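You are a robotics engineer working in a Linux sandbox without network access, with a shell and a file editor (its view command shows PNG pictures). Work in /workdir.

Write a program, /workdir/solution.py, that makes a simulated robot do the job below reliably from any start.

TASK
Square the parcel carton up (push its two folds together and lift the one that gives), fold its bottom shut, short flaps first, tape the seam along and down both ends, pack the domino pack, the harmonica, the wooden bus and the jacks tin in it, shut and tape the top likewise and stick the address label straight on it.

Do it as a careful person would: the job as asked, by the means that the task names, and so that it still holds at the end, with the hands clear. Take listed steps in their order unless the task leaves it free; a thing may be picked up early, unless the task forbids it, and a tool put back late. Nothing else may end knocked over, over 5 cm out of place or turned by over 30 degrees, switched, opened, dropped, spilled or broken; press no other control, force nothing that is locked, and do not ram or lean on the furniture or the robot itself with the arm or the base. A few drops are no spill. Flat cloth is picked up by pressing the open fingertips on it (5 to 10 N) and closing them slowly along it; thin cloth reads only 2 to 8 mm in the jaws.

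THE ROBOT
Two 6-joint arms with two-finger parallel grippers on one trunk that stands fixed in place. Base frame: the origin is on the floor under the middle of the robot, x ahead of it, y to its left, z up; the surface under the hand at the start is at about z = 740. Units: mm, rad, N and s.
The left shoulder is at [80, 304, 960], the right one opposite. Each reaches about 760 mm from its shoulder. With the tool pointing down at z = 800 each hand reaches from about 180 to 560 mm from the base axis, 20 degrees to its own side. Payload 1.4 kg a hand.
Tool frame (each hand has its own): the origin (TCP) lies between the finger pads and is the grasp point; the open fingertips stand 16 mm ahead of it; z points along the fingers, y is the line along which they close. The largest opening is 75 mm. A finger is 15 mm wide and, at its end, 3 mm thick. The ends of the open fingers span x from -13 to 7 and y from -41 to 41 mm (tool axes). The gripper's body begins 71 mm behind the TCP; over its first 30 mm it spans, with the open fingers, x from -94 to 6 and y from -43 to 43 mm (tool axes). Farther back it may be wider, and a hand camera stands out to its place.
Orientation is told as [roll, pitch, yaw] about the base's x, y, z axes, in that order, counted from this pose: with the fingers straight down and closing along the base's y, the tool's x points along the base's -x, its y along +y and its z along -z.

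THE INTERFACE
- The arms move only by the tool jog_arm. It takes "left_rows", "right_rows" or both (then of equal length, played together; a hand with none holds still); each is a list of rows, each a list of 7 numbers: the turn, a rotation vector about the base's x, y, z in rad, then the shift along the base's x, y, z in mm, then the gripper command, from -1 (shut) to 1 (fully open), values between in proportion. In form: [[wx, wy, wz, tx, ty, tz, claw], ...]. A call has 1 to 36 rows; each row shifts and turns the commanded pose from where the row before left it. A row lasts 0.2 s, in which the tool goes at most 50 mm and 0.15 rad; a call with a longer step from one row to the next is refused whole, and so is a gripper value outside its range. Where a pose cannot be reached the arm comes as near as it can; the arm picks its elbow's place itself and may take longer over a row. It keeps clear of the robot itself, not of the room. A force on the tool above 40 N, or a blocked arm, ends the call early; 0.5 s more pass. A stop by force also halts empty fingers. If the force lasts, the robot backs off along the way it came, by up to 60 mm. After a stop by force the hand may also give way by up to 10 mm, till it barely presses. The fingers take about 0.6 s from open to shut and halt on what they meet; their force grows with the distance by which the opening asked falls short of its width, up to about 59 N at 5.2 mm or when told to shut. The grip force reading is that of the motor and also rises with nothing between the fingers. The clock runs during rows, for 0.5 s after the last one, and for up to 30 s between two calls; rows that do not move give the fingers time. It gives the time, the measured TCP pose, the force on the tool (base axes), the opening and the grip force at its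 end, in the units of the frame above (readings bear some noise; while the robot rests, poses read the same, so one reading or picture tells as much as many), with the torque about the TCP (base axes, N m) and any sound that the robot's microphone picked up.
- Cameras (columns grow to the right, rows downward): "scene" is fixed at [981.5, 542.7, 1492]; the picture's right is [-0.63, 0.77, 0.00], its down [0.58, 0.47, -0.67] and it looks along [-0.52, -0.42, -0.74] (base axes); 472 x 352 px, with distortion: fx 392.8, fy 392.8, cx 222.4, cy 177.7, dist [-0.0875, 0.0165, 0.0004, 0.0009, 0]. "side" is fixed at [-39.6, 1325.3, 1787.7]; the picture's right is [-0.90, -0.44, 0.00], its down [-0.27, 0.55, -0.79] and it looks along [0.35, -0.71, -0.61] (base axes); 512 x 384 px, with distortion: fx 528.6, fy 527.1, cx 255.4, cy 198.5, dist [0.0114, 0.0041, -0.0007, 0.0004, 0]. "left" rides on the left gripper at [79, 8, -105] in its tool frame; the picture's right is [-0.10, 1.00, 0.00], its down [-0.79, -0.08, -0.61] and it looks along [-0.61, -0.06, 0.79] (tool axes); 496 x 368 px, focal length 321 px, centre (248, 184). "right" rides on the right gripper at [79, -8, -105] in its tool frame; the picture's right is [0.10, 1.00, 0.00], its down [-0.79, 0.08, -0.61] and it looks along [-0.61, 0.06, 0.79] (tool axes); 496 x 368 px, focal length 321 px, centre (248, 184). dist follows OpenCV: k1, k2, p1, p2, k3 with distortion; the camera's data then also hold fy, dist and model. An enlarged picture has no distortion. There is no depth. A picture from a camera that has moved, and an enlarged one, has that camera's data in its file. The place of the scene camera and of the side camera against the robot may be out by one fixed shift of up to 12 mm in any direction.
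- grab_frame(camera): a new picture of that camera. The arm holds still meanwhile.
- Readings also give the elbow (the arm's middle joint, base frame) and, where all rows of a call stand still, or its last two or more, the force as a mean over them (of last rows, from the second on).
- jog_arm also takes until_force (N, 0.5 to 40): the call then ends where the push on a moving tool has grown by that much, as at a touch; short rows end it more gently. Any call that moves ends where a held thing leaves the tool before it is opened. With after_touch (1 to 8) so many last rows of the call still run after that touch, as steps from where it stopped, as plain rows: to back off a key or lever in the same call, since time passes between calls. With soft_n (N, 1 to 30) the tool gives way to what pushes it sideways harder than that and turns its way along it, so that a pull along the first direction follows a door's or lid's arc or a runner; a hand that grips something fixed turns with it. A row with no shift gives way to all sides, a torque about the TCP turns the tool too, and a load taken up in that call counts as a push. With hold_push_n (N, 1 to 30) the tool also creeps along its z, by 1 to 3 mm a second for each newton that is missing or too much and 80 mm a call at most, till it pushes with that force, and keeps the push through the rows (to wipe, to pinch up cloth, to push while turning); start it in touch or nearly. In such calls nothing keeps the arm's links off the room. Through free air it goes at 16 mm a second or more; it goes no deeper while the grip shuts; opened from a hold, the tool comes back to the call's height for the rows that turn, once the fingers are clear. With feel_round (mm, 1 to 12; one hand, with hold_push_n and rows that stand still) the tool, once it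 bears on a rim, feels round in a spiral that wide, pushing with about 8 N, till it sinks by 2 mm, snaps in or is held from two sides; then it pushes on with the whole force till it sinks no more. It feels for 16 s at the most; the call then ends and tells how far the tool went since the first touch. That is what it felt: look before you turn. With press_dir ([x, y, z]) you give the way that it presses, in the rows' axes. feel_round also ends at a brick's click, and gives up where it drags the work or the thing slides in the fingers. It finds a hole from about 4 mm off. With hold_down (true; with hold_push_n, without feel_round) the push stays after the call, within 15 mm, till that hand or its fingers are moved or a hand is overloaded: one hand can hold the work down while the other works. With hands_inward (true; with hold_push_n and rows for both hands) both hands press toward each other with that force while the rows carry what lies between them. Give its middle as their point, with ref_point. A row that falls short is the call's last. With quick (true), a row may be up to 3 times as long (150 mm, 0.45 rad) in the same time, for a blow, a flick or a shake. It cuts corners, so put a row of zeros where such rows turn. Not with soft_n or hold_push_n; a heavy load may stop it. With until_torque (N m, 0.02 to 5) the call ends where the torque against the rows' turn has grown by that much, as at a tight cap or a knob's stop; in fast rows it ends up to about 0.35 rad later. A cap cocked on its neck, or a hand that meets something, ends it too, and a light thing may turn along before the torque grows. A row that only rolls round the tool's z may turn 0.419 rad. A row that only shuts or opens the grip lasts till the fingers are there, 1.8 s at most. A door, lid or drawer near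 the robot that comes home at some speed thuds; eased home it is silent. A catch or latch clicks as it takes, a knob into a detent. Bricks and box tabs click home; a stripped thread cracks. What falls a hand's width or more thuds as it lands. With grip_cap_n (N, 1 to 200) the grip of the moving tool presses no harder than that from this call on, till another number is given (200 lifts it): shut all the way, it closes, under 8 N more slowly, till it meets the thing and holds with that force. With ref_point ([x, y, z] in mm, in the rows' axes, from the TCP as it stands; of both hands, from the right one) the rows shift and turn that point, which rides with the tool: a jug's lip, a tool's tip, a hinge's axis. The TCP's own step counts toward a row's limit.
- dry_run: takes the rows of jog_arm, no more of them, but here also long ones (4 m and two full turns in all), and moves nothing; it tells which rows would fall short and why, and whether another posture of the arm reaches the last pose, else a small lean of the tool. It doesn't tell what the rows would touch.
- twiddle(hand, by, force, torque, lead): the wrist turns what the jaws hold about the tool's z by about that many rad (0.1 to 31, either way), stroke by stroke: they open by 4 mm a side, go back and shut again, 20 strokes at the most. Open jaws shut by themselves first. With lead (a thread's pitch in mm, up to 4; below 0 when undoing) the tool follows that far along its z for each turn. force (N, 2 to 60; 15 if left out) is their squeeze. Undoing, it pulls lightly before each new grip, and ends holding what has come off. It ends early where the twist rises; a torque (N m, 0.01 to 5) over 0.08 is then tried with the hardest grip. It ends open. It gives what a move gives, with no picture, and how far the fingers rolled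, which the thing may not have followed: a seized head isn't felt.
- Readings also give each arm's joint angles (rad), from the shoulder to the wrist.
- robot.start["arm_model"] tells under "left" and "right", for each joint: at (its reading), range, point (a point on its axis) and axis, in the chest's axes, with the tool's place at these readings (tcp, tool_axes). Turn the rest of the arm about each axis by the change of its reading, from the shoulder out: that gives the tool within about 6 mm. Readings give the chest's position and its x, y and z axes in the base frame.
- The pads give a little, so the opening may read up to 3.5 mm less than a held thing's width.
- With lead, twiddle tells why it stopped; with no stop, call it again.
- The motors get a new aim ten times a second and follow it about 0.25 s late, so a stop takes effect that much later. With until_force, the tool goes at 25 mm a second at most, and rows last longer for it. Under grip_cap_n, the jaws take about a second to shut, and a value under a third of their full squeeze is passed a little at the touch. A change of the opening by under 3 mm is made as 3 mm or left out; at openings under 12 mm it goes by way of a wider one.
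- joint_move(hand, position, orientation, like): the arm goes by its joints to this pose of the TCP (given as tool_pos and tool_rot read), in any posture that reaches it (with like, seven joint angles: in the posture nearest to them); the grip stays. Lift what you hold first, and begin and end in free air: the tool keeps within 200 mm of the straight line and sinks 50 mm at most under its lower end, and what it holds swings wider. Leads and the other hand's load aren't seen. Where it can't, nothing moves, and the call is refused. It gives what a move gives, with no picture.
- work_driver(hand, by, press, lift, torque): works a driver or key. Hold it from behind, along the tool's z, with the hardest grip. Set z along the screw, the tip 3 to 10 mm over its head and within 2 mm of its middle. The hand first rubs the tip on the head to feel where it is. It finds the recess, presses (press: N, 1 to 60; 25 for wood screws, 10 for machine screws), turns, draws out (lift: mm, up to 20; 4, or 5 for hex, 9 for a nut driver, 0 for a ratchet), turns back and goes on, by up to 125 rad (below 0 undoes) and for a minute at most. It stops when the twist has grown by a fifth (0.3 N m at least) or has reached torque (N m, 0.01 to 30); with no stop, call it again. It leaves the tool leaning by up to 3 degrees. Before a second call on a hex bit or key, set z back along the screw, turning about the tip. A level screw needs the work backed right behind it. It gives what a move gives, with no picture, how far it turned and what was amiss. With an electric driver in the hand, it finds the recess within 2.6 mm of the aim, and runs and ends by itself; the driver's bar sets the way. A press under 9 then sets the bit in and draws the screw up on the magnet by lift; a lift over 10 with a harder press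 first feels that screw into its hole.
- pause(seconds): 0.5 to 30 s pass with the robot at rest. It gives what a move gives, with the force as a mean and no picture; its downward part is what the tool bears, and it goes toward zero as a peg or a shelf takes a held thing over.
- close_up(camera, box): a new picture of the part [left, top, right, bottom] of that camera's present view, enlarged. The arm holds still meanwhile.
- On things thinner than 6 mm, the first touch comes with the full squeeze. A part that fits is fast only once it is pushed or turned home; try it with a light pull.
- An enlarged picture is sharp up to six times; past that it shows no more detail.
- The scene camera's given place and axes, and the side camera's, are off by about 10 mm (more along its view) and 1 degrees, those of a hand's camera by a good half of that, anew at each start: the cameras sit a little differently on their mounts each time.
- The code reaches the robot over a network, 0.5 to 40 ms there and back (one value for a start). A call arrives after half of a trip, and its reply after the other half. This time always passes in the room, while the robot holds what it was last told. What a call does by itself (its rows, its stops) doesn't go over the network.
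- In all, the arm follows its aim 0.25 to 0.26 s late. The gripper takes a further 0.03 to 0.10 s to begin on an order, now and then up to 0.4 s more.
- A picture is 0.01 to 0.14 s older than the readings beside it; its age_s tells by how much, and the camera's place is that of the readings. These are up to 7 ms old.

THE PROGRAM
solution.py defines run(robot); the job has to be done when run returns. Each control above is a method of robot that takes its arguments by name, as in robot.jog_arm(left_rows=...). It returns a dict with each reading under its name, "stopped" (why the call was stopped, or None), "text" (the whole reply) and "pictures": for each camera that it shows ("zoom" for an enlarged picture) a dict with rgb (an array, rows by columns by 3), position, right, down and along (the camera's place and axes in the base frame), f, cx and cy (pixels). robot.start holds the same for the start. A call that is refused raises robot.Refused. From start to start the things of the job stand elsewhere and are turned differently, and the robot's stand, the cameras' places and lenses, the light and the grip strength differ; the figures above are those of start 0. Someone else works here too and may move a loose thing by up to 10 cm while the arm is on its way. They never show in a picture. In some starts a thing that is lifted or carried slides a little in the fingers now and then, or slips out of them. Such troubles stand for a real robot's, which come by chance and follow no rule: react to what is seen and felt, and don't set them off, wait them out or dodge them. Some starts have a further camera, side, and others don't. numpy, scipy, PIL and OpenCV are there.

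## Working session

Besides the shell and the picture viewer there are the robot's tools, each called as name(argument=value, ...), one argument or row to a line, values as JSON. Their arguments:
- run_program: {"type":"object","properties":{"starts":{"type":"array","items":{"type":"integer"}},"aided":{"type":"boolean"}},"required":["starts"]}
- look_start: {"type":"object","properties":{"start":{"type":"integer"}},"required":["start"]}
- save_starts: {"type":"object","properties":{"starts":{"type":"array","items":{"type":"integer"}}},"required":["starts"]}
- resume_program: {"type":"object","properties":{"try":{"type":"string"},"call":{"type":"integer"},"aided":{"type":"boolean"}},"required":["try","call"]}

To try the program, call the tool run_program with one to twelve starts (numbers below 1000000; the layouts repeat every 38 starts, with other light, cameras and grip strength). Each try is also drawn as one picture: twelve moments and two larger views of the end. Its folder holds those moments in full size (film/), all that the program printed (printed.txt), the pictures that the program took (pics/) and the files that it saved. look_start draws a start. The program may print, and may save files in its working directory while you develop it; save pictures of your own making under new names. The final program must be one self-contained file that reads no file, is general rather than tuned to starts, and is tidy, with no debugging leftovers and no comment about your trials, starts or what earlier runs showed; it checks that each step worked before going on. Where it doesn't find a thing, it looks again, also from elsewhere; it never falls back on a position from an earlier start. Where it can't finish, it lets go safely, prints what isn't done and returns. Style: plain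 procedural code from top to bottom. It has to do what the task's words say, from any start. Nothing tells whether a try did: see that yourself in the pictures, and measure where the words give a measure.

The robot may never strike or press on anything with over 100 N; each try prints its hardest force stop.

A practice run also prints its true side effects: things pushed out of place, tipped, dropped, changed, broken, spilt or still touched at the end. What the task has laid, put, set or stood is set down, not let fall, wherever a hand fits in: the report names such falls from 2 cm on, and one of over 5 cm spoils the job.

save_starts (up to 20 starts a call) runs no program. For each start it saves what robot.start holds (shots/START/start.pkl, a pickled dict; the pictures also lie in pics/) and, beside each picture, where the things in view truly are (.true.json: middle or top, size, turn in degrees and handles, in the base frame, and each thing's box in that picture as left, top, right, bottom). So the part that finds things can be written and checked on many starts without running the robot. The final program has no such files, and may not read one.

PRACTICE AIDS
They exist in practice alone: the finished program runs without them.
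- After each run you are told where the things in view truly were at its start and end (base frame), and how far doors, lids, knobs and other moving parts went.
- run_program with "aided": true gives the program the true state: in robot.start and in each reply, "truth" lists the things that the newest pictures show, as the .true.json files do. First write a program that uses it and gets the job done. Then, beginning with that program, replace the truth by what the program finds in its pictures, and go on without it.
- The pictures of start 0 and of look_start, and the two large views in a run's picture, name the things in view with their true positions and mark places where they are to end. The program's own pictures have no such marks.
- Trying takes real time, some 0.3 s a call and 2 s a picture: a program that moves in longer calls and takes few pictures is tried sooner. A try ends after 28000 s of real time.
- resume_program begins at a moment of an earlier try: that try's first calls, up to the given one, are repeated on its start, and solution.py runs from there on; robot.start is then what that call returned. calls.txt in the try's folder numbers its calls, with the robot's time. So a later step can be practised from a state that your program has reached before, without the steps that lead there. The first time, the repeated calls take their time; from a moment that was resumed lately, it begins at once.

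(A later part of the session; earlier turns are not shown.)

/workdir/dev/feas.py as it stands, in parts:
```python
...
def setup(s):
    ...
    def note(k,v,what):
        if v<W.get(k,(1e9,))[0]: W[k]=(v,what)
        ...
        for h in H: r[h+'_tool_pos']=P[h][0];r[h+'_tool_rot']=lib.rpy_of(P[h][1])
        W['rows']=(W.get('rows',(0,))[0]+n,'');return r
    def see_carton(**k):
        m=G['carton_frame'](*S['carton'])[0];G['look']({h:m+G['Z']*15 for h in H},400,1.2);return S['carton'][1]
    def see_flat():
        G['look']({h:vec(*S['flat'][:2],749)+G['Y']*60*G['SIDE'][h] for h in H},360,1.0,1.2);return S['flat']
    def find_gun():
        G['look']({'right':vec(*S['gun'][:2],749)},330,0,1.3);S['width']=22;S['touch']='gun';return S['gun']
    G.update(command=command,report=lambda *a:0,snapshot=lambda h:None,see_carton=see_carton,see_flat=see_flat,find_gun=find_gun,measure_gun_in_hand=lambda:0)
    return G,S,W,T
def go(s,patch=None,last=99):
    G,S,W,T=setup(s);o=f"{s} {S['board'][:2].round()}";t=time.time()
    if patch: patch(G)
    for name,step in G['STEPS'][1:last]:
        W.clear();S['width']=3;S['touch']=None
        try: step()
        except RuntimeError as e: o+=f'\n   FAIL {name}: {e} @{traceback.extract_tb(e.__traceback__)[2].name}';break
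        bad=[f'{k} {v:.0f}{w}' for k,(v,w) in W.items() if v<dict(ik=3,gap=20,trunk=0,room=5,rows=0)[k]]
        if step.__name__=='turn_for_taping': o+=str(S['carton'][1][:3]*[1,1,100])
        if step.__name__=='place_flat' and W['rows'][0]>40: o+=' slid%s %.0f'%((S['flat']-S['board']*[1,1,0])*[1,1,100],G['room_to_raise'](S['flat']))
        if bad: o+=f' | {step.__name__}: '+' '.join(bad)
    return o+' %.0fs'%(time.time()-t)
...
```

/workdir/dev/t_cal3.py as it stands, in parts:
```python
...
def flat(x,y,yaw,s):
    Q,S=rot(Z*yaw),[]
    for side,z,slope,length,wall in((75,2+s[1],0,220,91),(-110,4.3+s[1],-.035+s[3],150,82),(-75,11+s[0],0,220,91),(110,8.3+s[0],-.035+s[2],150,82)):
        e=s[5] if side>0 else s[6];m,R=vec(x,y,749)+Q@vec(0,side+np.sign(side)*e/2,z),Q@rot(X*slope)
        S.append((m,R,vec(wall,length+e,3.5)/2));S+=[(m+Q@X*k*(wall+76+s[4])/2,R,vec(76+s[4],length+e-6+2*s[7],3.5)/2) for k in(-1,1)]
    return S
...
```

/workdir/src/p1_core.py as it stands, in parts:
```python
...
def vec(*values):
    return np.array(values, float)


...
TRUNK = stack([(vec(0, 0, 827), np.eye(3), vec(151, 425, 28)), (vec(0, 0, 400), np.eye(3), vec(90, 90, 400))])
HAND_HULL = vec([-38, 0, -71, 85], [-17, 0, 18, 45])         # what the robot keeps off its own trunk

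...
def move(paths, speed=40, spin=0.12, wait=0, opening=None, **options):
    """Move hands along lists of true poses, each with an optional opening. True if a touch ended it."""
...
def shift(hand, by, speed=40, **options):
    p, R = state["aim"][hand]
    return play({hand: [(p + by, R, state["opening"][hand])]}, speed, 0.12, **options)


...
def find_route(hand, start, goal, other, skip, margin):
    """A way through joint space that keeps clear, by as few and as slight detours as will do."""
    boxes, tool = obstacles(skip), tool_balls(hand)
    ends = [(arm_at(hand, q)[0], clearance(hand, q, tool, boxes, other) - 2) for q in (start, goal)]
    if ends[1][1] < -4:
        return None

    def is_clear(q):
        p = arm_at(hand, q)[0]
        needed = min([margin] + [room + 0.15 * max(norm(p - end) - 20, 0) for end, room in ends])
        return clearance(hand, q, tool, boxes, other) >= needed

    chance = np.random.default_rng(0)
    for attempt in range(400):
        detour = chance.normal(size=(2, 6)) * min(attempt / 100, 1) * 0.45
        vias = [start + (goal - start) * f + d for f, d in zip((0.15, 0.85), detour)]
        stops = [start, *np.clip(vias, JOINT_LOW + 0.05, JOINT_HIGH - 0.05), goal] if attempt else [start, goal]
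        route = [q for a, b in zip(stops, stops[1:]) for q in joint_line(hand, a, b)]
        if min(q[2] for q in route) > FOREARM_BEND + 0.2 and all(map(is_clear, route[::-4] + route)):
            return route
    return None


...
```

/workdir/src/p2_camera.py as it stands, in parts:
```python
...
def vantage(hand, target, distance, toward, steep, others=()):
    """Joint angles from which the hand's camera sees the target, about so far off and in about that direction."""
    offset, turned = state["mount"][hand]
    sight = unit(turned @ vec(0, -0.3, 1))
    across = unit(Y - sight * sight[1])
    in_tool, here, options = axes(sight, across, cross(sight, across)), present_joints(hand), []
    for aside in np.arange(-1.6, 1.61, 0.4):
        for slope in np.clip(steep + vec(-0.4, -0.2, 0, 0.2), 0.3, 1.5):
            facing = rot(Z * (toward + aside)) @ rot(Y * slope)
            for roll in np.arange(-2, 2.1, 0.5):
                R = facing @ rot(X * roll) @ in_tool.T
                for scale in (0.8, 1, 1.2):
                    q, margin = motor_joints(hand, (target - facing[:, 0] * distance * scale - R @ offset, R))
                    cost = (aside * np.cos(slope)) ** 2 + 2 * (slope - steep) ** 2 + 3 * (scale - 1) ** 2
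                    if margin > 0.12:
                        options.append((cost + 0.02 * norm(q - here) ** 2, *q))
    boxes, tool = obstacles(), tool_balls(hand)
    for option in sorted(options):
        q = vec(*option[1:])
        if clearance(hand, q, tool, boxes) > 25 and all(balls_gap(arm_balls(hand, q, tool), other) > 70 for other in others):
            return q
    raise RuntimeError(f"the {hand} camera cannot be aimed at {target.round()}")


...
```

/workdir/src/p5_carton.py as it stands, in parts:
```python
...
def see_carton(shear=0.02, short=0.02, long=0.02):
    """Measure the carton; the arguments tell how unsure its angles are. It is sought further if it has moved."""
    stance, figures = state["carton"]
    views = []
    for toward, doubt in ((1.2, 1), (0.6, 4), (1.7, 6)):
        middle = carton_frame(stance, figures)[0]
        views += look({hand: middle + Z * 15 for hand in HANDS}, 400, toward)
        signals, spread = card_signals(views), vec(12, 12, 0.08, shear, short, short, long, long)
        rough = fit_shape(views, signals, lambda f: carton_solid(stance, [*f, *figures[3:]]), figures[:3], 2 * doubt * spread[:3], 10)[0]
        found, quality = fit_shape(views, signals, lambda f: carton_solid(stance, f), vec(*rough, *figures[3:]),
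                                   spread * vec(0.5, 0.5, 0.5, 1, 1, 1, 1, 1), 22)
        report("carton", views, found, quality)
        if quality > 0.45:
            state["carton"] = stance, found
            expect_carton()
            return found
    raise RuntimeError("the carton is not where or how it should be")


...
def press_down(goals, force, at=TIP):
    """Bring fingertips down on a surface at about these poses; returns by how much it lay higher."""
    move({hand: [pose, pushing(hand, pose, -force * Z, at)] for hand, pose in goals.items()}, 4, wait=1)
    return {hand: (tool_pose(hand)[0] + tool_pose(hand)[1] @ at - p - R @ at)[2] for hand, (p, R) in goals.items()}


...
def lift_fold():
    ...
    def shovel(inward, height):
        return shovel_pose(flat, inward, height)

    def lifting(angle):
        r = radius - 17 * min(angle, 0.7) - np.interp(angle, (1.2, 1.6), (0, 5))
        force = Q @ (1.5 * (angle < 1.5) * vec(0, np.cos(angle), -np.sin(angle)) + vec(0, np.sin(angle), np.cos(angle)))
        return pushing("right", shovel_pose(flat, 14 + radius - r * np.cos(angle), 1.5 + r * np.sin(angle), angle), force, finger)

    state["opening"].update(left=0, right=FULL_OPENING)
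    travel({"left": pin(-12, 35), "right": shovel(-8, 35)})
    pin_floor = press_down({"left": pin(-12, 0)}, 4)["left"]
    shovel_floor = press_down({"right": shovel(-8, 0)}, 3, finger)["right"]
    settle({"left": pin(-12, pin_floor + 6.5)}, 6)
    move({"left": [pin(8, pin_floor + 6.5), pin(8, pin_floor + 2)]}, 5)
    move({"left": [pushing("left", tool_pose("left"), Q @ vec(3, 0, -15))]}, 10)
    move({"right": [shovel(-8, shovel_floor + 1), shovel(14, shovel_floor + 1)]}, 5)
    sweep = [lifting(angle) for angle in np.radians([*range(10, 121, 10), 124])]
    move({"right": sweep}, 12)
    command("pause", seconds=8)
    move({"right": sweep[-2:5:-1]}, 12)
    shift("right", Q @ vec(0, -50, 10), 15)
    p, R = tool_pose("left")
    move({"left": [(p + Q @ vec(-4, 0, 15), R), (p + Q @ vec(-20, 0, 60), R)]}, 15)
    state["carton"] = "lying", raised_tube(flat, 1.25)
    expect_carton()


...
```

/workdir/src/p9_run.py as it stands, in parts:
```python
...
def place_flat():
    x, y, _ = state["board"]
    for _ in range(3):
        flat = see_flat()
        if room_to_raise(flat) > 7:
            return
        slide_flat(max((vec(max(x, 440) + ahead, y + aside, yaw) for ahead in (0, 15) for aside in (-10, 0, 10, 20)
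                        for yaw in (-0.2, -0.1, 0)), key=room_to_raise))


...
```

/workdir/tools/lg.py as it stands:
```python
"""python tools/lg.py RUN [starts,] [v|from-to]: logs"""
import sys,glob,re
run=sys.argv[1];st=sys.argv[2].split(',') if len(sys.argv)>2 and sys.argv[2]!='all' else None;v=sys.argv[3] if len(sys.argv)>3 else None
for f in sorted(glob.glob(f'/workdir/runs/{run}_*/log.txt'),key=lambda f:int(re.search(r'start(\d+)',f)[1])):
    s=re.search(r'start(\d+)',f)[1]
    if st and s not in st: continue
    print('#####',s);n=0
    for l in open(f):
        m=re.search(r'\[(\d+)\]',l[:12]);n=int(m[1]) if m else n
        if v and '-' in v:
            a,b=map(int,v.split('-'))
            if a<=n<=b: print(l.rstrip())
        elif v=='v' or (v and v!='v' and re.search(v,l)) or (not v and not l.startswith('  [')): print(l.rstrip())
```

View /workdir/v/a.png

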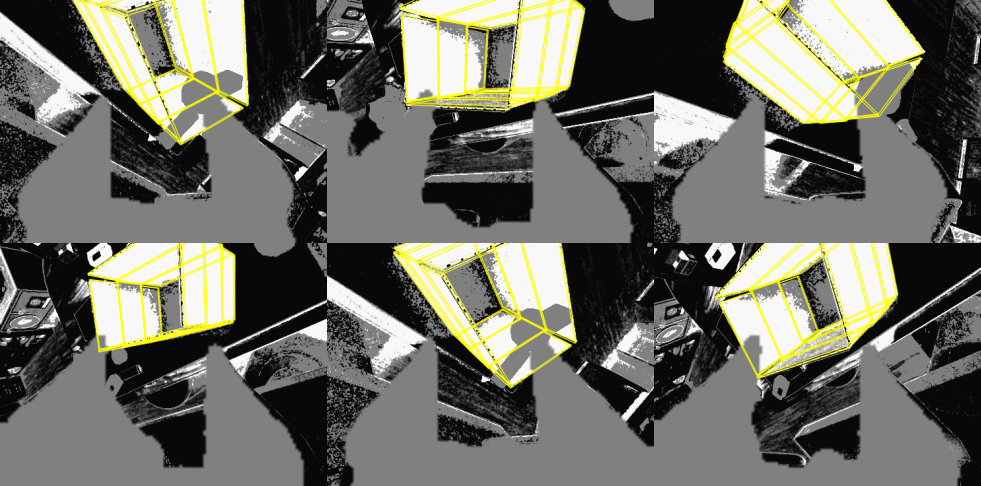

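```bash
cd /workdir; export OMP_NUM_THREADS=1
sed -i 's/sight = unit(turned @ vec(0, -0.3, 1))/sight = unit(turned @ vec(0, -0.2, 1))/' src/p2_camera.py
sed -i 's/views += look({hand: middle + Z \* 15 for hand in HANDS}, 400, toward)/views += look({hand: middle + Z * 25 for hand in HANDS}, 450, toward)/' src/p5_carton.py
sed -i "s/G\['look'\]({h:m+G\['Z'\]\*15 for h in H},400,1.2)/G['look']({h:m+G['Z']*25 for h in H},450,1.2)/" dev/feas.py
cat > dev/t_ret.py <<'E'
from feas import *
for s in (21,30,2,36,14):
    G,S,W,T=setup(s);G['place_flat']();vec=G['vec'];flat=S['flat'];Q=G['rot'](G['Z']*flat[2])
    S['carton']='lying',G['raised_tube'](flat,1.35);G['expect_carton']();S['opening']['left']=0
    p,R=G['pin_pose'](flat,8,2);o=[]
    for d,w in (((-4,0,15),0),((-20,0,60),0),((-30,0,100),0),((-35,40,100),0),((-35,40,150),0),((-40,80,150),0),((-35,40,200),0),((-35,40,150),.3),((-35,40,200),.5)):
        po=G['placing'](p+R@G['TIP']+Q@vec(*d),G['rot'](Q@G['Y']*w)@R);q,m=G['motor_joints']('left',po);b=G['arm_balls']('left',q,G['tool_balls']('left'))
        o.append('%.0f/%.0f/%.0f'%((G['distances'](b[4:,:3],G['obstacles']())-b[4:,3]).min(),G['own_room']('left',q,b),m*100))
    print(s,flat.round(2),*o)
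E
cd dev; timeout 200 python3 t_ret.py
```

```text
21 [440.   74.   -0.1] 14/39/41 29/26/41 33/34/46 37/34/33 23/68/48 28/67/39 57/103/65 22/92/74 56/135/41
30 [455.  30.   0.] 15/50/69 29/38/70 33/44/74 38/39/59 23/73/70 28/69/57 57/100/82 23/97/77 57/134/39
2 [440.  -80.   -0.1] 16/39/99 29/27/97 33/35/96 38/34/89 24/68/98 28/67/83 58/110/79 23/93/70 58/136/32
36 [440.  -83.   -0.1] 16/39/98 29/27/97 33/35/96 38/34/90 24/68/98 28/67/84 58/110/79 23/93/70 58/136/31
14 [440.   55.   -0.1] 14/39/47 29/26/47 33/34/52 37/33/39 23/68/53 28/67/43 57/103/69 22/92/78 56/135/41
```

```bash
cd /workdir; python3 tools/lg.py 087 21 v | tail -22 | cut -c1-220; python3 tools/lg.py 087 30 33-39 | cut -c1-200
```

```text
  [52] r r [333. -65. 775.] F[-2. -6.  4.] w75.0
  [53] r r [355. 153. 895.] F[-1. -2.  1.] w75.0
  [55] r r [341.  37. 913.] F[ 1.  2. -1.] w75.0
  [56] r r [339. -10. 925.] F[ 2.  1. -0.] w75.0
  [57] l l [308. 156. 811.] F[ 1.  0. -2.] w0.0
Traceback (most recent call last):
  File "/workdir/dev/dbg.py", line 54, in main
    try: step()
         ~~~~^^
  File "/workdir/src/p9_run.py", line 52, in raise_tube
    see_carton(shear=0.15)
    ~~~~~~~~~~^^^^^^^^^^^^
  File "/workdir/src/p5_carton.py", line 64, in see_carton
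    views += look({hand: middle + Z * 15 for hand in HANDS}, 400, toward)
             ~~~~^^^^^^^^^^^^^^^^^^^^^^^^^^^^^^^^^^^^^^^^^^^^^^^^^^^^^^^^
  File "/workdir/src/p2_camera.py", line 89, in look
    travel_joints(goals)
    ~~~~~~~~~~~~~^^^^^^^
  File "/workdir/src/p1_core.py", line 414, in travel_joints
    raise RuntimeError("there is no free way for the " + " and the ".join(goals) + " hand")
RuntimeError: there is no free way for the left and the right hand

##### 30
[33] flat q0.92 at [454.7  36. ] 0.1 err [-1.6  3.3] -0.1
=== [33] raise the fold  t=72 real=70 cpu=8
  [34] lr l [363. 104. 790.] F[ 1. -2. -0.] w0.0 r [ 399. -117.  837.] F[ 3. -0. -1.] w75.1
  [35] lr l [321. 101. 783.] F[0. 0. 0.] w0.0 r [ 364. -124.  804.] F[ 0. -1. -1.] w75.1
  [36] l l [321. 100. 750.] F[-2. -1.  6.] w0.0
  [37] r r [ 366. -124.  775.] F[ -9. -10.  26.] w74.4
  [38] l l [321.  99. 756.] F[-1.  0. -1.] w0.0
  [39] l l [322. 100. 759.] F[-1. -1. -2.] w0.0
```

```bash
cd /workdir; python3 tools/lg.py 087 21 43-52 | cut -c1-260; grep -n "" runs/087_start30/calls.txt | sed -n 36,44p | cut -c1-200; cd dev; cat > t_ret.py <<'E'
from feas import *
G,S,W,T=setup(30);G['place_flat']();flat=S['flat']
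po=G['shovel_pose'](flat,-8,0);q,m=G['motor_joints']('right',po);b=G['arm_balls']('right',q,G['hand_balls']('right',75))
low=b[:,2]-b[:,3];i=np.argsort(low)[:6];print(i,b[i].round(),low[i])
for k,sol in S['solids'].items(): d=G['distances'](b[4:,:3],G['stack'](sol))-b[4:,3];print(k,d.min().round(),d.argmin()+4)
p,R=po
for a in ((6,-41,16),(-5,-41,16),(7,-41,16),(-13,-41,16),(0,-37.5,16),(6,-45,-10),(6,-62,-48)): print(a,(p+R@np.array(a)).round(1))
for f in (3,10): pp=G['pushing']('right',po,-f*G['Z'],G['LOWER_FINGER']);print(f,pp[0]+pp[1]@G['LOWER_FINGER']-p-R@G['LOWER_FINGER'])
E
timeout 100 python3 t_ret.py
```

```text
##### 21
[43] flat q0.93 at [436.4  72.9] -6.2 err [0.2 2.9] -0.5
=== [43] raise the fold  t=95 real=97 cpu=9
  [44] lr l [318. 148. 788.] F[ 1. -0. -1.] w0.0 r [334. -76. 809.] F[ 1. -0. -1.] w75.0
  [45] lr l [309. 153. 784.] F[ 1. -1. -1.] w0.0 r [327. -78. 805.] F[ 1.  0. -1.] w75.0
  [46] l l [312. 153. 751.] F[-3.  1. 10.] w0.0
  [47] r r [332. -75. 776.] F[-4. -4. 13.] w74.7  right hand out of reach, approached as far as the arm can: row 13 (row 13: the arm would meet the robot's body; short by 4.0 mm and 0.017 rad)
  [48] l l [312. 150. 759.] F[-0.  0.  1.] w0.0
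  [49] l l [312. 153. 757.] F[-1. -1. -1.] w0.0
  [50] l l [331. 152. 754.] F[-2.  1.  5.] w0.0
  [51] l l [329. 153. 752.] F[-2. -1. 14.] w0.0
  [52] r r [333. -65. 775.] F[-2. -6.  4.] w75.0
36:36 88.4 s jog_arm
37:37 91.5 s jog_arm
38:38 92.7 s jog_arm
39:39 93.4 s jog_arm
40:40 94.9 s jog_arm
41:41 96.0 s jog_arm
42:42 98.1 s jog_arm
43:43 104.5 s jog_arm
44:44 113.0 s pause
[21 19 17 27 25 35] [[ 363. -162.  750.    2.]
 [ 366. -163.  752.    2.]
 [ 370. -164.  753.    2.]
 [ 361. -166.  755.    2.]
 [ 366. -168.  757.    2.]
 [ 358. -170.  760.    3.]] [748.7 750.2 751.7 752.6 755.1 757. ]
table -0.0 21
beyond 292.0 77
carton 10.0 21
gun 23.0 77
label 414.0 18
feeder 399.0 18
domino pack 481.0 22
jacks tin 400.0 22
wooden bus 137.0 77
(6, -41, 16) [ 358.1 -164.5  744.9]
(-5, -41, 16) [ 368.  -167.1  748.9]
(7, -41, 16) [ 357.2 -164.3  744.5]
(-13, -41, 16) [ 375.2 -169.   751.8]
(0, -37.5, 16) [ 363.5 -163.   749. ]
(6, -45, -10) [ 346.8 -180.7  762.3]
(6, -62, -48) [ 330.3 -213.6  781.6]
3 [-7.4 -4.2 -5. ]
10 [-25.2 -14.  -15.7]
```

```bash
cd /workdir; export OMP_NUM_THREADS=1
python3 - <<'E'
f='src/p1_core.py';s=open(f).read()
s=s.replace('''    for attempt in range(400):
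        detour = chance.normal(size=(2, 6)) * min(attempt / 100, 1) * 0.45
        vias = [start + (goal - start) * f + d for f, d in zip((0.15, 0.85), detour)]
''','''    for attempt in range(600):
        detours = (chance.normal(size=(2, 6)) * 0.4 * chance.random() + chance.random((2, 1)) * UPWARD) * min(attempt / 60, 1)
        shares = vec(0, 1) + chance.random(2) ** 2 * vec(0.4, -0.4)
        vias = [start + (goal - start) * share + detour for share, detour in zip(shares, detours)]
''')
s=s.replace('''HAND_HULL = ''','''UPWARD = vec(0, -0.25, -0.55, 0.6, 0, 0)                     # a change of joint angles that lifts the hand
HAND_HULL = ''')
open(f,'w').write(s)
f='src/p5_carton.py';s=open(f).read()
s=s.replace('''shovel_floor = press_down({"right": shovel(-8, 0)}, 3, finger)["right"]''','''shovel_floor = 4 + press_down({"right": shovel(-8, 4)}, 2.5, finger)["right"]''')
s=s.replace('''    move({"left": [(p + Q @ vec(-4, 0, 15), R), (p + Q @ vec(-20, 0, 60), R)]}, 15)
''','''    move({"left": [(p + Q @ vec(-4, 0, 15), R), (p + Q @ vec(-30, 0, 100), R), (p + Q @ vec(-35, 30, 190), R)]}, 25)
''')
s=s.replace('''    shift("right", Q @ vec(0, -50, 10), 15)
''','''    shift("right", Q @ vec(0, -50, 10), 15)
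    shift("right", Q @ vec(0, -40, 70))
''')
open(f,'w').write(s)
f='src/p9_run.py';s=open(f).read()
s=s.replace('vec(max(x, 440) + ahead','vec(max(x, 450) + ahead')
open(f,'w').write(s)
f='dev/feas.py';s=open(f).read()
s=s.replace("    G.update(command=command,","""    fr=G['find_route'];jl=G['joint_line']
    def find_route(*a):
        n=[0]
        def j(*b): n[0]+=1;return jl(*b)
        G['joint_line']=j;r=fr(*a);note('tries',-n[0]//3,'');return r
    G.update(find_route=find_route,command=command,""")
s=s.replace("room=5,rows=0)","room=5,rows=0,tries=-100)")
open(f,'w').write(s)
E
cd dev; time timeout 560 python3 feas.py | cut -c1-250
```

```text
0 [518.  73.][410. -57.  29.] | turn_for_taping: ik 0r3 | tape: gap 10 9s
1 [412.  78.] slid[ 38. -10. -10.] 16[410. -52.  29.] | tape: gap 10 12s
2 [420. -70.] slid[ 30. -10. -10.] 19[ 425. -110.   14.] | tape: gap 10 10s
3 [506.  -6.][ 425. -110.   14.] | tape: gap 10 8s
4 [455.  30.][425. -85.  20.] | tape: gap 10 8s
5 [488.  37.][410. -78.  23.] | tape: gap 10 8s
6 [511.  28.][425. -87.  20.] | tape: gap 10 9s
7 [507.  94.][410. -36.  29.] | turn_for_taping: ik -0r3 | tape: gap 10 8s
8 [458. -68.][ 425. -110.   14.] | tape: gap 10 8s
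9 [499. -84.] slid[-0.3  0.  -1.7] 13[ 425. -110.   14.] | tape: gap 10 8s
10 [467.  84.][410. -46.  29.] | turn_for_taping: ik 2r3 | tape: gap 10 8s
11 [455. -81.][ 425. -110.   14.] | tape: gap 10 9s
12 [419.  79.] slid[ 46. -10. -20.] 16[410. -51.  29.] | tape: gap 10 10s
13 [505.  30.][425. -85.  20.] | tape: gap 10 8s
14 [351.  45.] slid[ 99.   0. -20.] 2[425. -85.  20.] | tape: gap 10 trunk -18r 12s
15 [508.  79.] slid[  0. -10. -10.] 23[410. -51.  29.] | tape: gap 10 10s
16 [505. -70.][ 425. -110.   14.] | tape: gap 10 8s
17 [509. -33.][ 425. -110.   14.] | tape: gap 10 8s
18 [405. -70.] slid[ 60. -10. -20.] 15[ 425. -110.   14.] | tape: gap 10 10s
19 [ 456. -111.][ 425. -110.   14.] | tape: gap 10 8s
20 [410.  39.] slid[ 55. -10. -20.] 15[410. -76.  23.] | tape: gap 10 10s
21 [410.  84.] slid[ 40. -10. -10.] 16[410. -46.  29.] | turn_for_taping: ik 2r3 | tape: gap 10 10s
22 [460. -10.][ 425. -110.   14.] | tape: gap 10 8s
23 [ 455. -120.][ 425. -110.   14.] | tape: gap 10 8s
24 [455. -70.] slid[  0. -10. -10.] 23[ 425. -110.   14.] | tape: gap 10 10s
25 [452. -13.][ 425. -110.   14.] | tape: gap 10 8s
26 [456. -20.][ 425. -110.   14.] | tape: gap 10 8s
27 [ 496. -107.] slid[0. 0. 0.] 12[ 425. -110.   14.] | tape: gap 10 8s
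28 [505. -20.][ 425. -110.   14.] | tape: gap 10 8s
29 [401. -73.] slid[ 64. -10. -20.] 14[ 425. -110.   14.] | tape: gap 10 10s
30 [455.  30.][425. -85.  20.] | tape: gap 10 8s
31 [405.  80.] | raise_tube: trunk -3l[410. -50.  29.] | tape: gap 10 8s
32 [463.  96.][410. -34.  29.] | tape: gap 10 9s
33 [541.  23.][ 431. -107.   14.] | tape: gap 10 8s
34 [516. -71.][ 425. -110.   14.] | tape: gap 10 9s
35 [403. -80.] slid[ 62. -10. -20.] 14[ 425. -110.   14.] | tape: gap 10 10s
36 [418. -73.] slid[ 32. -10. -10.] 18 | place_flat: ik 3l3[ 425. -110.   14.] | tape: gap 10 10s
37 [406.  -9.] slid[ 59. -10. -20.] 15[ 425. -110.   14.] | tape: gap 10 10s
real	2m51.282s
user	5m19.330s
sys	0m0.787s
```

run_program(
  starts=[30,21,14,33],
  aided=true,
)

```text
start 30: the program ran to its end; ended at 516 s after 171 calls; force stops 0; side effects: none; picture: runs/088_start30/film.png
truly, at the start (base frame, mm): parcel carton middle [455.0, 105.0, 751.0], turned -90.0 degrees; domino pack middle [321.0, 433.0, 763.0], turned -67.0 degrees; parcel carton inside top [415.0, 105.0, 827.0], turned -90.0 degrees; harmonica middle [335.0, 315.0, 759.0], turned -93.0 degrees; wooden bus middle [419.0, -409.0, 764.0], turned 57.0 degrees; jacks tin middle [406.0, 328.0, 763.0], turned -79.0 degrees; address label middle [523.0, 340.0, 824.0], turned -90.0 degrees; parcel carton back bottom flap middle [371.0, -45.0, 760.0], turned to 0.0 degrees (shut 90.0, open 0.0); parcel carton right bottom flap middle [375.0, -80.0, 753.0], turned to -0.0 degrees (shut 90.0, open 0.0); parcel carton front bottom flap middle [371.0, 105.0, 751.0], turned to 0.0 degrees (shut 90.0, open 0.0); parcel carton back wall middle [455.0, -45.0, 760.0], turned to 178.0 degrees (shut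 90.0, open 0.0); parcel carton left bottom flap middle [375.0, 140.0, 757.0], turned to 0.0 degrees (shut 90.0, open 0.0); parcel carton right wall middle [455.0, -80.0, 753.0], turned to 2.0 degrees (shut 90.0, open 0.0); packing board middle [455.0, 30.0, 744.0], turned -90.0 degrees; parcel carton left wall middle [455.0, 140.0, 757.0], turned to 2.0 degrees (shut 90.0, open 0.0); parcel carton back top flap middle [539.0, -45.0, 760.0], turned to 0.0 degrees (shut 90.0, open 0.0)
truly, at the end (base frame, mm): parcel carton middle [380.0, 68.0, 796.0], turned 12.0 degrees; domino pack middle [321.0, 433.0, 763.0], turned -68.0 degrees; parcel carton inside top [396.0, -7.0, 757.0], turned 12.0 degrees; harmonica middle [335.0, 315.0, 759.0], turned -93.0 degrees; wooden bus middle [419.0, -409.0, 764.0], turned 57.0 degrees; jacks tin middle [406.0, 328.0, 763.0], turned -79.0 degrees; address label middle [523.0, 340.0, 824.0], turned -90.0 degrees; parcel carton front top flap middle [380.0, 67.0, 880.0], turned to 1.5 degrees (shut 90.0, open 0.0); parcel carton back top flap middle [418.0, -80.0, 880.0], turned to 1.5 degrees (shut 90.0, open 0.0); parcel carton left top flap middle [290.0, -30.0, 876.0], turned to 0.8 degrees (shut 90.0, open 0.0); parcel carton right top flap middle [508.0, 18.0, 876.0], turned to 0.0 degrees (shut 90.0, open 0.0); parcel carton back wall middle [418.0, -81.0, 796.0], turned to 92.5 degrees (shut 90.0, open 0.0); parcel carton left wall middle [290.0, -30.0, 796.0], turned to 87.5 degrees (shut 90.0, open 0.0); parcel carton front bottom flap middle [388.0, 31.0, 751.0], turned to 90.3 degrees (shut 90.0, open 0.0); red tape gun middle [433.0, -273.0, 778.0], turned 2.0 degrees; parcel carton left bottom flap middle [327.0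, -20.0, 755.0], turned to 90.2 degrees (shut 90.0, open 0.0)
truly, parts that move: parcel carton back bottom flap turns from 90 (shut) to 0 (open) degrees: 0 at the start, -5.4 to 90.4 on the way, 90.3 at the end; parcel carton right bottom flap turns from 90 (shut) to 0 (open) degrees: -0 at the start, -0.3 to 156.3 on the way, 90.7 at the end; parcel carton front bottom flap turns from 90 (shut) to 0 (open) degrees: 0 at the start, -0.6 to 90.4 on the way, 90.3 at the end; parcel carton back wall turns from 90 (shut) to 0 (open) degrees: 178 at the start, 49 to 178 on the way, 92.5 at the end; parcel carton left bottom flap turns from 90 (shut) to 0 (open) degrees: 0 at the start, -0.5 to 154.3 on the way, 90.2 at the end; parcel carton right wall turns from 90 (shut) to 0 (open) degrees: 2 at the start, 2 to 131 on the way, 87.5 at the end; parcel carton left wall turns from 90 (shut) to 0 (open) degrees: 2 at the start, 2 to 131 on the way, 87.5 at the end; parcel carton back top flap turns from 90 (shut) to 0 (open) degrees: 0 at the start, -2.4 to 4.6 on the way, 1.5 at the end

start 21: the program ran to its end; ended at 541 s after 179 calls; force stops 0; side effects: none; picture: runs/088_start21/film.png
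truly, at the start (base frame, mm): parcel carton middle [410.0, 159.0, 751.0], turned -90.0 degrees; domino pack middle [281.0, 494.0, 763.0], turned -103.0 degrees; parcel carton inside top [370.0, 158.0, 827.0], turned -90.0 degrees; harmonica middle [288.0, 368.0, 759.0], turned -93.0 degrees; wooden bus middle [400.0, -342.0, 764.0], turned -19.0 degrees; jacks tin middle [385.0, 380.0, 763.0], turned 155.0 degrees; address label middle [476.0, 394.0, 824.0], turned -90.0 degrees; parcel carton back bottom flap middle [327.0, 8.0, 760.0], turned to 0.0 degrees (shut 90.0, open 0.0); parcel carton back wall middle [411.0, 9.0, 760.0], turned to 178.0 degrees (shut 90.0, open 0.0); parcel carton front bottom flap middle [326.0, 158.0, 751.0], turned to 0.0 degrees (shut 90.0, open 0.0); packing board middle [410.0, 84.0, 744.0], turned -90.0 degrees; parcel carton left bottom flap middle [330.0, 193.0, 757.0], turned to 0.0 degrees (shut 90.0, open 0.0); label feeder middle [509.0, 394.0, 786.0], turned -90.0 degrees; parcel carton back top flap middle [495.0, 9.0, 760.0], turned to 0.0 degrees (shut 90.0, open 0.0); parcel carton left wall middle [410.0, 194.0, 757.0], turned to 2.0 degrees (shut 90.0, open 0.0); red tape gun middle [396.0, -217.0, 778.0], turned 2.0 degrees
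truly, at the end (base frame, mm): parcel carton middle [366.0, 78.0, 796.0], turned 21.0 degrees; domino pack middle [281.0, 494.0, 763.0], turned -103.0 degrees; parcel carton inside top [393.0, 7.0, 757.0], turned 21.0 degrees; harmonica middle [289.0, 368.0, 759.0], turned -93.0 degrees; wooden bus middle [401.0, -341.0, 764.0], turned -19.0 degrees; jacks tin middle [386.0, 380.0, 763.0], turned 155.0 degrees; address label middle [476.0, 394.0, 824.0], turned -90.0 degrees; parcel carton front top flap middle [367.0, 78.0, 880.0], turned to 1.5 degrees (shut 90.0, open 0.0); parcel carton left top flap middle [292.0, -32.0, 876.0], turned to 0.7 degrees (shut 90.0, open 0.0); parcel carton back top flap middle [426.0, -62.0, 880.0], turned to 1.5 degrees (shut 90.0, open 0.0); parcel carton right top flap middle [501.0, 47.0, 876.0], turned to 0.0 degrees (shut 90.0, open 0.0); parcel carton left wall middle [292.0, -32.0, 796.0], turned to 87.5 degrees (shut 90.0, open 0.0); parcel carton back wall middle [426.0, -63.0, 796.0], turned to 92.5 degrees (shut 90.0, open 0.0); red tape gun middle [398.0, -218.0, 778.0], turned 2.0 degrees; parcel carton left bottom flap middle [327.0, -17.0, 755.0], turned to 90.6 degrees (shut 90.0, open 0.0); parcel carton front bottom flap middle [380.0, 43.0, 751.0], turned to 90.3 degrees (shut 90.0, open 0.0)
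truly, parts that move: parcel carton back bottom flap turns from 90 (shut) to 0 (open) degrees: 0 at the start, -5.4 to 90.4 on the way, 90.1 at the end; parcel carton back wall turns from 90 (shut) to 0 (open) degrees: 178 at the start, 48.6 to 178 on the way, 92.5 at the end; parcel carton front bottom flap turns from 90 (shut) to 0 (open) degrees: 0 at the start, -0.6 to 90.4 on the way, 90.3 at the end; parcel carton left bottom flap turns from 90 (shut) to 0 (open) degrees: 0 at the start, 0 to 155.3 on the way, 90.6 at the end; parcel carton back top flap turns from 90 (shut) to 0 (open) degrees: 0 at the start, -1.5 to 4.2 on the way, 1.5 at the end; parcel carton left wall turns from 90 (shut) to 0 (open) degrees: 2 at the start, 2 to 131.4 on the way, 87.5 at the end; parcel carton left top flap turns from 90 (shut) to 0 (open) degrees: 0 at the start, 0 to 0.7 on the way, 0.7 at the end; parcel carton front top flap turns from 90 (shut) to 0 (open) degrees: 0 at the start, 0 to 5.2 on the way, 1.5 at the end

start 14: the program ran to its end; ended at 411 s after 144 calls; force stops 0; side effects: parcel back bottom is still touched; parcel front bottom is still touched; picture: runs/088_start14/film.png
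truly, at the start (base frame, mm): parcel carton middle [353.0, 120.0, 751.0], turned -91.0 degrees; domino pack middle [242.0, 479.0, 763.0], turned -151.0 degrees; parcel carton inside top [313.0, 121.0, 827.0], turned -91.0 degrees; harmonica middle [219.0, 308.0, 759.0], turned -77.0 degrees; wooden bus middle [288.0, -402.0, 764.0], turned 35.0 degrees; jacks tin middle [335.0, 373.0, 763.0], turned -4.0 degrees; address label middle [426.0, 354.0, 824.0], turned -91.0 degrees; parcel carton back bottom flap middle [266.0, -28.0, 760.0], turned to 0.0 degrees (shut 90.0, open 0.0); parcel carton back wall middle [349.0, -30.0, 760.0], turned to 178.0 degrees (shut 90.0, open 0.0); packing board middle [351.0, 45.0, 744.0], turned -91.0 degrees; parcel carton front bottom flap middle [269.0, 122.0, 751.0], turned to 0.0 degrees (shut 90.0, open 0.0); parcel carton left bottom flap middle [274.0, 157.0, 757.0], turned to 0.0 degrees (shut 90.0, open 0.0); parcel carton left wall middle [354.0, 155.0, 757.0], turned to 2.0 degrees (shut 90.0, open 0.0); parcel carton back top flap middle [433.0, -32.0, 760.0], turned to 0.0 degrees (shut 90.0, open 0.0); label feeder middle [459.0, 353.0, 786.0], turned -91.0 degrees; parcel carton front top flap middle [437.0, 118.0, 751.0], turned to 0.0 degrees (shut 90.0, open 0.0)
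truly, at the end (base frame, mm): parcel carton middle [406.0, 14.0, 870.0], turned -164.0 degrees; domino pack middle [242.0, 479.0, 763.0], turned -151.0 degrees; parcel carton inside top [428.0, -60.0, 910.0], turned -164.0 degrees; harmonica middle [219.0, 308.0, 759.0], turned -77.0 degrees; wooden bus middle [288.0, -402.0, 764.0], turned 35.0 degrees; jacks tin middle [335.0, 373.0, 763.0], turned -4.0 degrees; address label middle [427.0, 356.0, 824.0], turned -92.0 degrees; parcel carton right bottom flap middle [354.0, -83.0, 910.0], turned to 93.0 degrees (shut 90.0, open 0.0); parcel carton right wall middle [317.0, -93.0, 870.0], turned to 87.4 degrees (shut 90.0, open 0.0); parcel carton back bottom flap middle [432.0, -99.0, 916.0], turned to 90.4 degrees (shut 90.0, open 0.0); parcel carton front bottom flap middle [417.0, -23.0, 916.0], turned to 90.4 degrees (shut 90.0, open 0.0); parcel carton back wall middle [443.0, -135.0, 870.0], turned to 92.6 degrees (shut 90.0, open 0.0); parcel carton right top flap middle [317.0, -92.0, 790.0], turned to -0.0 degrees (shut 90.0, open 0.0); parcel carton left bottom flap middle [495.0, -38.0, 911.0], turned to 92.2 degrees (shut 90.0, open 0.0); red tape gun middle [328.0, -255.0, 778.0], turned 1.0 degrees; parcel carton back top flap middle [444.0, -137.0, 787.0], turned to -2.0 degrees (shut 90.0, open 0.0)
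truly, parts that move: parcel carton back bottom flap turns from 90 (shut) to 0 (open) degrees: 0 at the start, -3.9 to 90.4 on the way, 90.4 at the end; parcel carton back wall turns from 90 (shut) to 0 (open) degrees: 178 at the start, 48 to 178 on the way, 92.6 at the end; parcel carton front bottom flap turns from 90 (shut) to 0 (open) degrees: 0 at the start, -2.7 to 90.4 on the way, 90.4 at the end; parcel carton left bottom flap turns from 90 (shut) to 0 (open) degrees: 0 at the start, -0.6 to 154.6 on the way, 92.2 at the end; parcel carton left wall turns from 90 (shut) to 0 (open) degrees: 2 at the start, 2 to 132 on the way, 87.6 at the end; parcel carton back top flap turns from 90 (shut) to 0 (open) degrees: 0 at the start, -2.1 to 3.5 on the way, -2 at the end; parcel carton front top flap turns from 90 (shut) to 0 (open) degrees: 0 at the start, 0 to 5.5 on the way, 5.5 at the end; parcel carton left top flap turns from 90 (shut) to 0 (open) degrees: 0 at the start, 0 to 0 on the way, 0 at the end
FAILED tape the bottom RuntimeError('there is no free way for the right hand')

start 33: the program ran to its end; ended at 510 s after 169 calls; force stops 0; side effects: none; picture: runs/088_start33/film.png
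truly, at the start (base frame, mm): parcel carton middle [512.0, 85.0, 751.0], turned -92.0 degrees; domino pack middle [406.0, 405.0, 763.0], turned -179.0 degrees; parcel carton inside top [473.0, 87.0, 827.0], turned -92.0 degrees; harmonica middle [397.0, 311.0, 759.0], turned 91.0 degrees; wooden bus middle [484.0, -413.0, 764.0], turned -119.0 degrees; jacks tin middle [501.0, 321.0, 763.0], turned 19.0 degrees; address label middle [612.0, 332.0, 824.0], turned -91.0 degrees; parcel carton back bottom flap middle [424.0, -62.0, 760.0], turned to 0.0 degrees (shut 90.0, open 0.0); parcel carton right bottom flap middle [427.0, -97.0, 753.0], turned to -0.0 degrees (shut 90.0, open 0.0); parcel carton front bottom flap middle [429.0, 88.0, 751.0], turned to 0.0 degrees (shut 90.0, open 0.0); parcel carton left bottom flap middle [434.0, 123.0, 757.0], turned to 0.0 degrees (shut 90.0, open 0.0); parcel carton back wall middle [508.0, -65.0, 760.0], turned to 178.0 degrees (shut 90.0, open 0.0); parcel carton left wall middle [513.0, 120.0, 757.0], turned to 2.0 degrees (shut 90.0, open 0.0); packing board middle [541.0, 23.0, 744.0], turned -91.0 degrees; parcel carton back top flap middle [591.0, -67.0, 760.0], turned to 0.0 degrees (shut 90.0, open 0.0); label feeder middle [645.0, 332.0, 786.0], turned -91.0 degrees
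truly, at the end (base frame, mm): parcel carton middle [421.0, 76.0, 796.0], turned 5.0 degrees; domino pack middle [406.0, 405.0, 763.0], turned -179.0 degrees; parcel carton inside top [428.0, 0.0, 757.0], turned 5.0 degrees; harmonica middle [397.0, 311.0, 759.0], turned 91.0 degrees; wooden bus middle [484.0, -413.0, 764.0], turned -119.0 degrees; jacks tin middle [501.0, 321.0, 763.0], turned 19.0 degrees; address label middle [612.0, 332.0, 824.0], turned -91.0 degrees; parcel carton front top flap middle [421.0, 75.0, 880.0], turned to 1.3 degrees (shut 90.0, open 0.0); parcel carton back top flap middle [441.0, -75.0, 880.0], turned to 1.5 degrees (shut 90.0, open 0.0); parcel carton left top flap middle [320.0, -10.0, 876.0], turned to 1.0 degrees (shut 90.0, open 0.0); parcel carton back wall middle [441.0, -76.0, 796.0], turned to 92.6 degrees (shut 90.0, open 0.0); parcel carton left wall middle [320.0, -10.0, 796.0], turned to 87.4 degrees (shut 90.0, open 0.0); parcel carton right top flap middle [543.0, 10.0, 876.0], turned to -0.0 degrees (shut 90.0, open 0.0); parcel carton front bottom flap middle [425.0, 38.0, 751.0], turned to 90.3 degrees (shut 90.0, open 0.0); parcel carton left bottom flap middle [358.0, -5.0, 755.0], turned to 91.1 degrees (shut 90.0, open 0.0); parcel carton back bottom flap middle [438.0, -38.0, 751.0], turned to 90.3 degrees (shut 90.0, open 0.0)
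truly, parts that move: parcel carton back bottom flap turns from 90 (shut) to 0 (open) degrees: 0 at the start, -7.4 to 90.4 on the way, 90.3 at the end; parcel carton right bottom flap turns from 90 (shut) to 0 (open) degrees: -0 at the start, -0.7 to 155.2 on the way, 91.5 at the end; parcel carton front bottom flap turns from 90 (shut) to 0 (open) degrees: 0 at the start, -0.6 to 90.4 on the way, 90.3 at the end; parcel carton left bottom flap turns from 90 (shut) to 0 (open) degrees: 0 at the start, -0.5 to 154.7 on the way, 91.1 at the end; parcel carton back wall turns from 90 (shut) to 0 (open) degrees: 178 at the start, 48.6 to 178 on the way, 92.6 at the end; parcel carton left wall turns from 90 (shut) to 0 (open) degrees: 2 at the start, 2 to 131.4 on the way, 87.4 at the end; parcel carton back top flap turns from 90 (shut) to 0 (open) degrees: 0 at the start, -0.9 to 3.2 on the way, 1.5 at the end; parcel carton left top flap turns from 90 (shut) to 0 (open) degrees: 0 at the start, 0 to 1 on the way, 1 at the end
```

```bash
cd /workdir; python3 tools/lg.py 088 30 | cut -c1-200; python3 tools/lg.py 088 14 | tail -32 | cut -c1-200;  python3 tools/lg.py 088 all heard | cut -c1-230
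```

```text
##### 30
=== [0] look the table over  t=0 real=0 cpu=0
[30] survey q0.50 board [456.   33.1   0. ] flat [456.9  33.2   0. ]
=== [30] lay the flat carton ready  t=61 real=77 cpu=8
[33] flat q0.94 no truth KeyError('parcel carton')
=== [33] raise the fold  t=74 real=89 cpu=9
[51] carton q0.94 lying [459.3 103. ] 90.8 sh 82.8 fl [-0.  1. -0. -1.] | err [ 2.5  2.8 -0.1] 0.6 wz 0.00 TRUE sh 82.8 fl [0, 2, 0, -99]
=== [51] stand the carton up  t=130 real=183 cpu=12
[63] carton q0.82 on flaps [423.5   0.8] 75.6 sh 79.4 fl [-0.  2. -3. -2.] | err [4.6 1.7 0.1] 0.1 wz -1.00 TRUE sh 80.3 fl [0, 1, -3, 0]
=== [63] square the carton  t=167 real=229 cpu=14
[75] carton q0.80 on flaps [423.4   2.3] 89.0 sh 92.6 fl [ 0. -1. -3.  2.] | err [4.3 1.1 0.2] 0.3 wz -1.00 TRUE sh 91.9 fl [0, 0, -3, 0]
=== [75] fold the bottom's short flaps  t=206 real=292 cpu=17
[83] carton q0.81 on flaps [420.2   1.4] 89.3 sh 92.0 fl [86. 89. -4.  1.] | err [2.6 0.7 0.2] -0.2 wz -1.00 TRUE sh 91.7 fl [92, 94, -3, 0]
=== [83] turn the carton for taping  t=242 real=331 cpu=19
[94] carton q0.75 on flaps [418.1 -80.2] 13.8 sh 86.2 fl [85. 88. -4.  2.] | err [4.  2.3 0.2] 0.3 wz -1.00 TRUE sh 87.4 fl [92, 93, -2, 0]
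=== [94] fold the bottom's long flaps  t=274 real=362 cpu=21
[104] carton q0.76 on flaps [415.  -78.4] 13.6 sh 86.1 fl [85. 88. 51.  0.] | err [ 1.6 -0.7  0.2] 0.5 wz -1.00 TRUE sh 87.4 fl [92, 93, 52, 0]
[114] carton q0.77 on flaps [414.6 -83.2] 12.4 sh 87.5 fl [85. 87. 50. 53.] | err [-0.3  3.1  0.2] 0.2 wz -1.00 TRUE sh 87.4 fl [92, 93, 52, 52]
=== [114] tape the bottom  t=347 real=432 cpu=26
[121] gun q0.80 at [ 439.9 -264.9] 1.9 err [-1.3  3.1] -0.3 tilt 0
[128] held gun q0.85 [-0.3 -0.1  5.4] [0.3 0.3 0.9] err centre [ 4.9  5.7 -0.4] handle [6.7 6.2 0.9] tilt -0.1
[132] held gun q0.86 [-3.4  0.2  1.8] [-0.6 -0.1  0.1] err centre [ 5.5  8.6 -3.8] handle [ 7.4  9.  -2.6] tilt -0.4
[135] roller q0.00 along -125.9 side -3.2 up -42.5 psi 0.39 roll -0.01 yaw 0.01
[136] roller q0.00 along -123.9 side -1.0 up -2.8 psi 0.44 roll -0.00 yaw 0.00
[137] roller q0.00 along -76.5 side 0.5 up 4.2 psi 0.63 roll 0.00 yaw -0.00
[142] roller q0.00 along 103.7 side -1.6 up 5.7 psi 0.87 roll 0.00 yaw -0.01
[143] roller q0.00 along 120.8 side 0.2 up -38.6 psi 0.91 roll 0.02 yaw -0.03
[144] roller q0.00 along 123.4 side -0.8 up -40.7 psi 0.62 roll 0.00 yaw -0.02
[145] roller q0.00 along 138.2 side -1.1 up 50.6 psi 0.80 roll 0.01 yaw -0.03
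[158] carton q0.64 on flaps [417.4 -82.3] 13.2 sh 86.6 fl [85. 87. 90. 91.] | err [3.5 0.5 0.2] 0.5 wz -1.00 TRUE sh 87.5 fl [92, 93, 90, 90]
=== [158] turn the carton over  t=474 real=595 cpu=30
[171] carton q0.83 on bottom [400.1  -2.6] 12.4 sh 93.6 fl [-1.  9.  1.  3.] | err [-0.1  0.9 -0.2] 0.0 wz 1.00 TRUE sh 87.5 fl [1, 0, 2, 2]
=== [171] end t=516 real=628 cpu=32
[87] carton q0.81 on flaps [420.5  -1.6] 76.4 sh 77.2 fl [2. 3. 0. 1.] | err [5.6 0.4 0.2] 0.7 wz -1.00 TRUE sh 77.5 fl [1, 1, -2, 0]
=== [87] square the carton  t=216 real=305 cpu=20
[98] carton q0.80 on flaps [421.8   1.1] 87.8 sh 93.5 fl [ 4.  1. -1.  2.] | err [3.6 1.3 0.2] 0.0 wz -1.00 TRUE sh 92.5 fl [1, 0, -2, 0]
=== [98] fold the bottom's short flaps  t=247 real=346 cpu=22
[106] carton q0.82 on flaps [422.8   5.3] 89.5 sh 93.5 fl [86. 89. -1. -0.] | err [4.9 2.3 0.2] 0.4 wz -1.00 TRUE sh 92.1 fl [92, 93, -2, 0]
=== [106] turn the carton for taping  t=280 real=383 cpu=24
[117] carton q0.77 on flaps [424.9 -66.1] 17.3 sh 90.3 fl [85. 86. -1.  1.] | err [3.3 0.6 0.1] 0.8 wz -1.00 TRUE sh 91.5 fl [92, 93, -1, 0]
=== [117] fold the bottom's long flaps  t=314 real=414 cpu=26
[127] carton q0.60 on flaps [422.4 -61.3] 18.1 sh 88.8 fl [84. 86. 63.  6.] | err [1.5 0.5 0.1] 1.0 wz -1.00 TRUE sh 90.8 fl [92, 93, 52, 0]
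[137] carton q0.64 on flaps [423.6 -61.5] 16.7 sh 86.4 fl [85. 85. 85. 53.] | err [0.7 1.4 0.1] 0.1 wz -1.00 TRUE sh 87.6 fl [92, 93, 52, 52]
=== [137] tape the bottom  t=387 real=480 cpu=31
[144] gun q0.75 at [ 353.8 -121.5] 75.7 err [ 28.5 130.2] 74.6 tilt 0
Traceback (most recent call last):
  File "/workdir/dev/dbg.py", line 54, in main
    try: step()
         ~~~~^^
  File "/workdir/src/p9_run.py", line 82, in tape
    tape_seam()
    ~~~~~~~~~^^
  File "/workdir/src/p6_tape.py", line 118, in tape_seam
    take_gun()
    ~~~~~~~~^^
  File "/workdir/src/p6_tape.py", line 32, in take_gun
    travel({"right": raised(grasp, 65)}, opening=55)
    ~~~~~~^^^^^^^^^^^^^^^^^^^^^^^^^^^^^^^^^^^^^^^^^^
  File "/workdir/src/p1_core.py", line 438, in travel
    travel_joints(joints, **options)
    ~~~~~~~~~~~~~^^^^^^^^^^^^^^^^^^^
  File "/workdir/src/p1_core.py", line 416, in travel_joints
    raise RuntimeError("there is no free way for the " + " and the ".join(goals) + " hand")
RuntimeError: there is no free way for the right hand

##### 14
##### 21
  [146] r r [ 397.  -36. 1094.] F[ 0. -0.  2.] w21.8  heard: rip
  [150] r r [ 201. -112. 1074.] F[ 1. -1.  2.] w21.8  heard: rip, rip, rip, rip, rip
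  [153] r r [ 209. -108. 1049.] F[-6. -1. -6.] w21.8  heard: rip, snap
##### 30
  [136] r r [ 483.  -54. 1100.] F[ 5.  0. -2.] w21.8  heard: rip
  [137] r r [ 405.  -72. 1095.] F[ 4. -0.  3.] w21.8  heard: rip, rip
  [141] r r [ 203. -115. 1075.] F[1. 0. 1.] w21.8  heard: rip, rip, rip, rip, rip
  [144] r r [ 210. -114. 1050.] F[-2. -3. -3.] w21.8  heard: rip, snap
##### 33
  [136] r r [ 425.  -95. 1092.] F[2. 0. 3.] w21.7  heard: rip, rip
  [140] r r [ 219. -118. 1075.] F[1. 0. 2.] w21.7  heard: rip, rip, rip, rip, rip
  [143] r r [ 227. -117. 1050.] F[-6. -0. -6.] w21.7  heard: rip, snap
```

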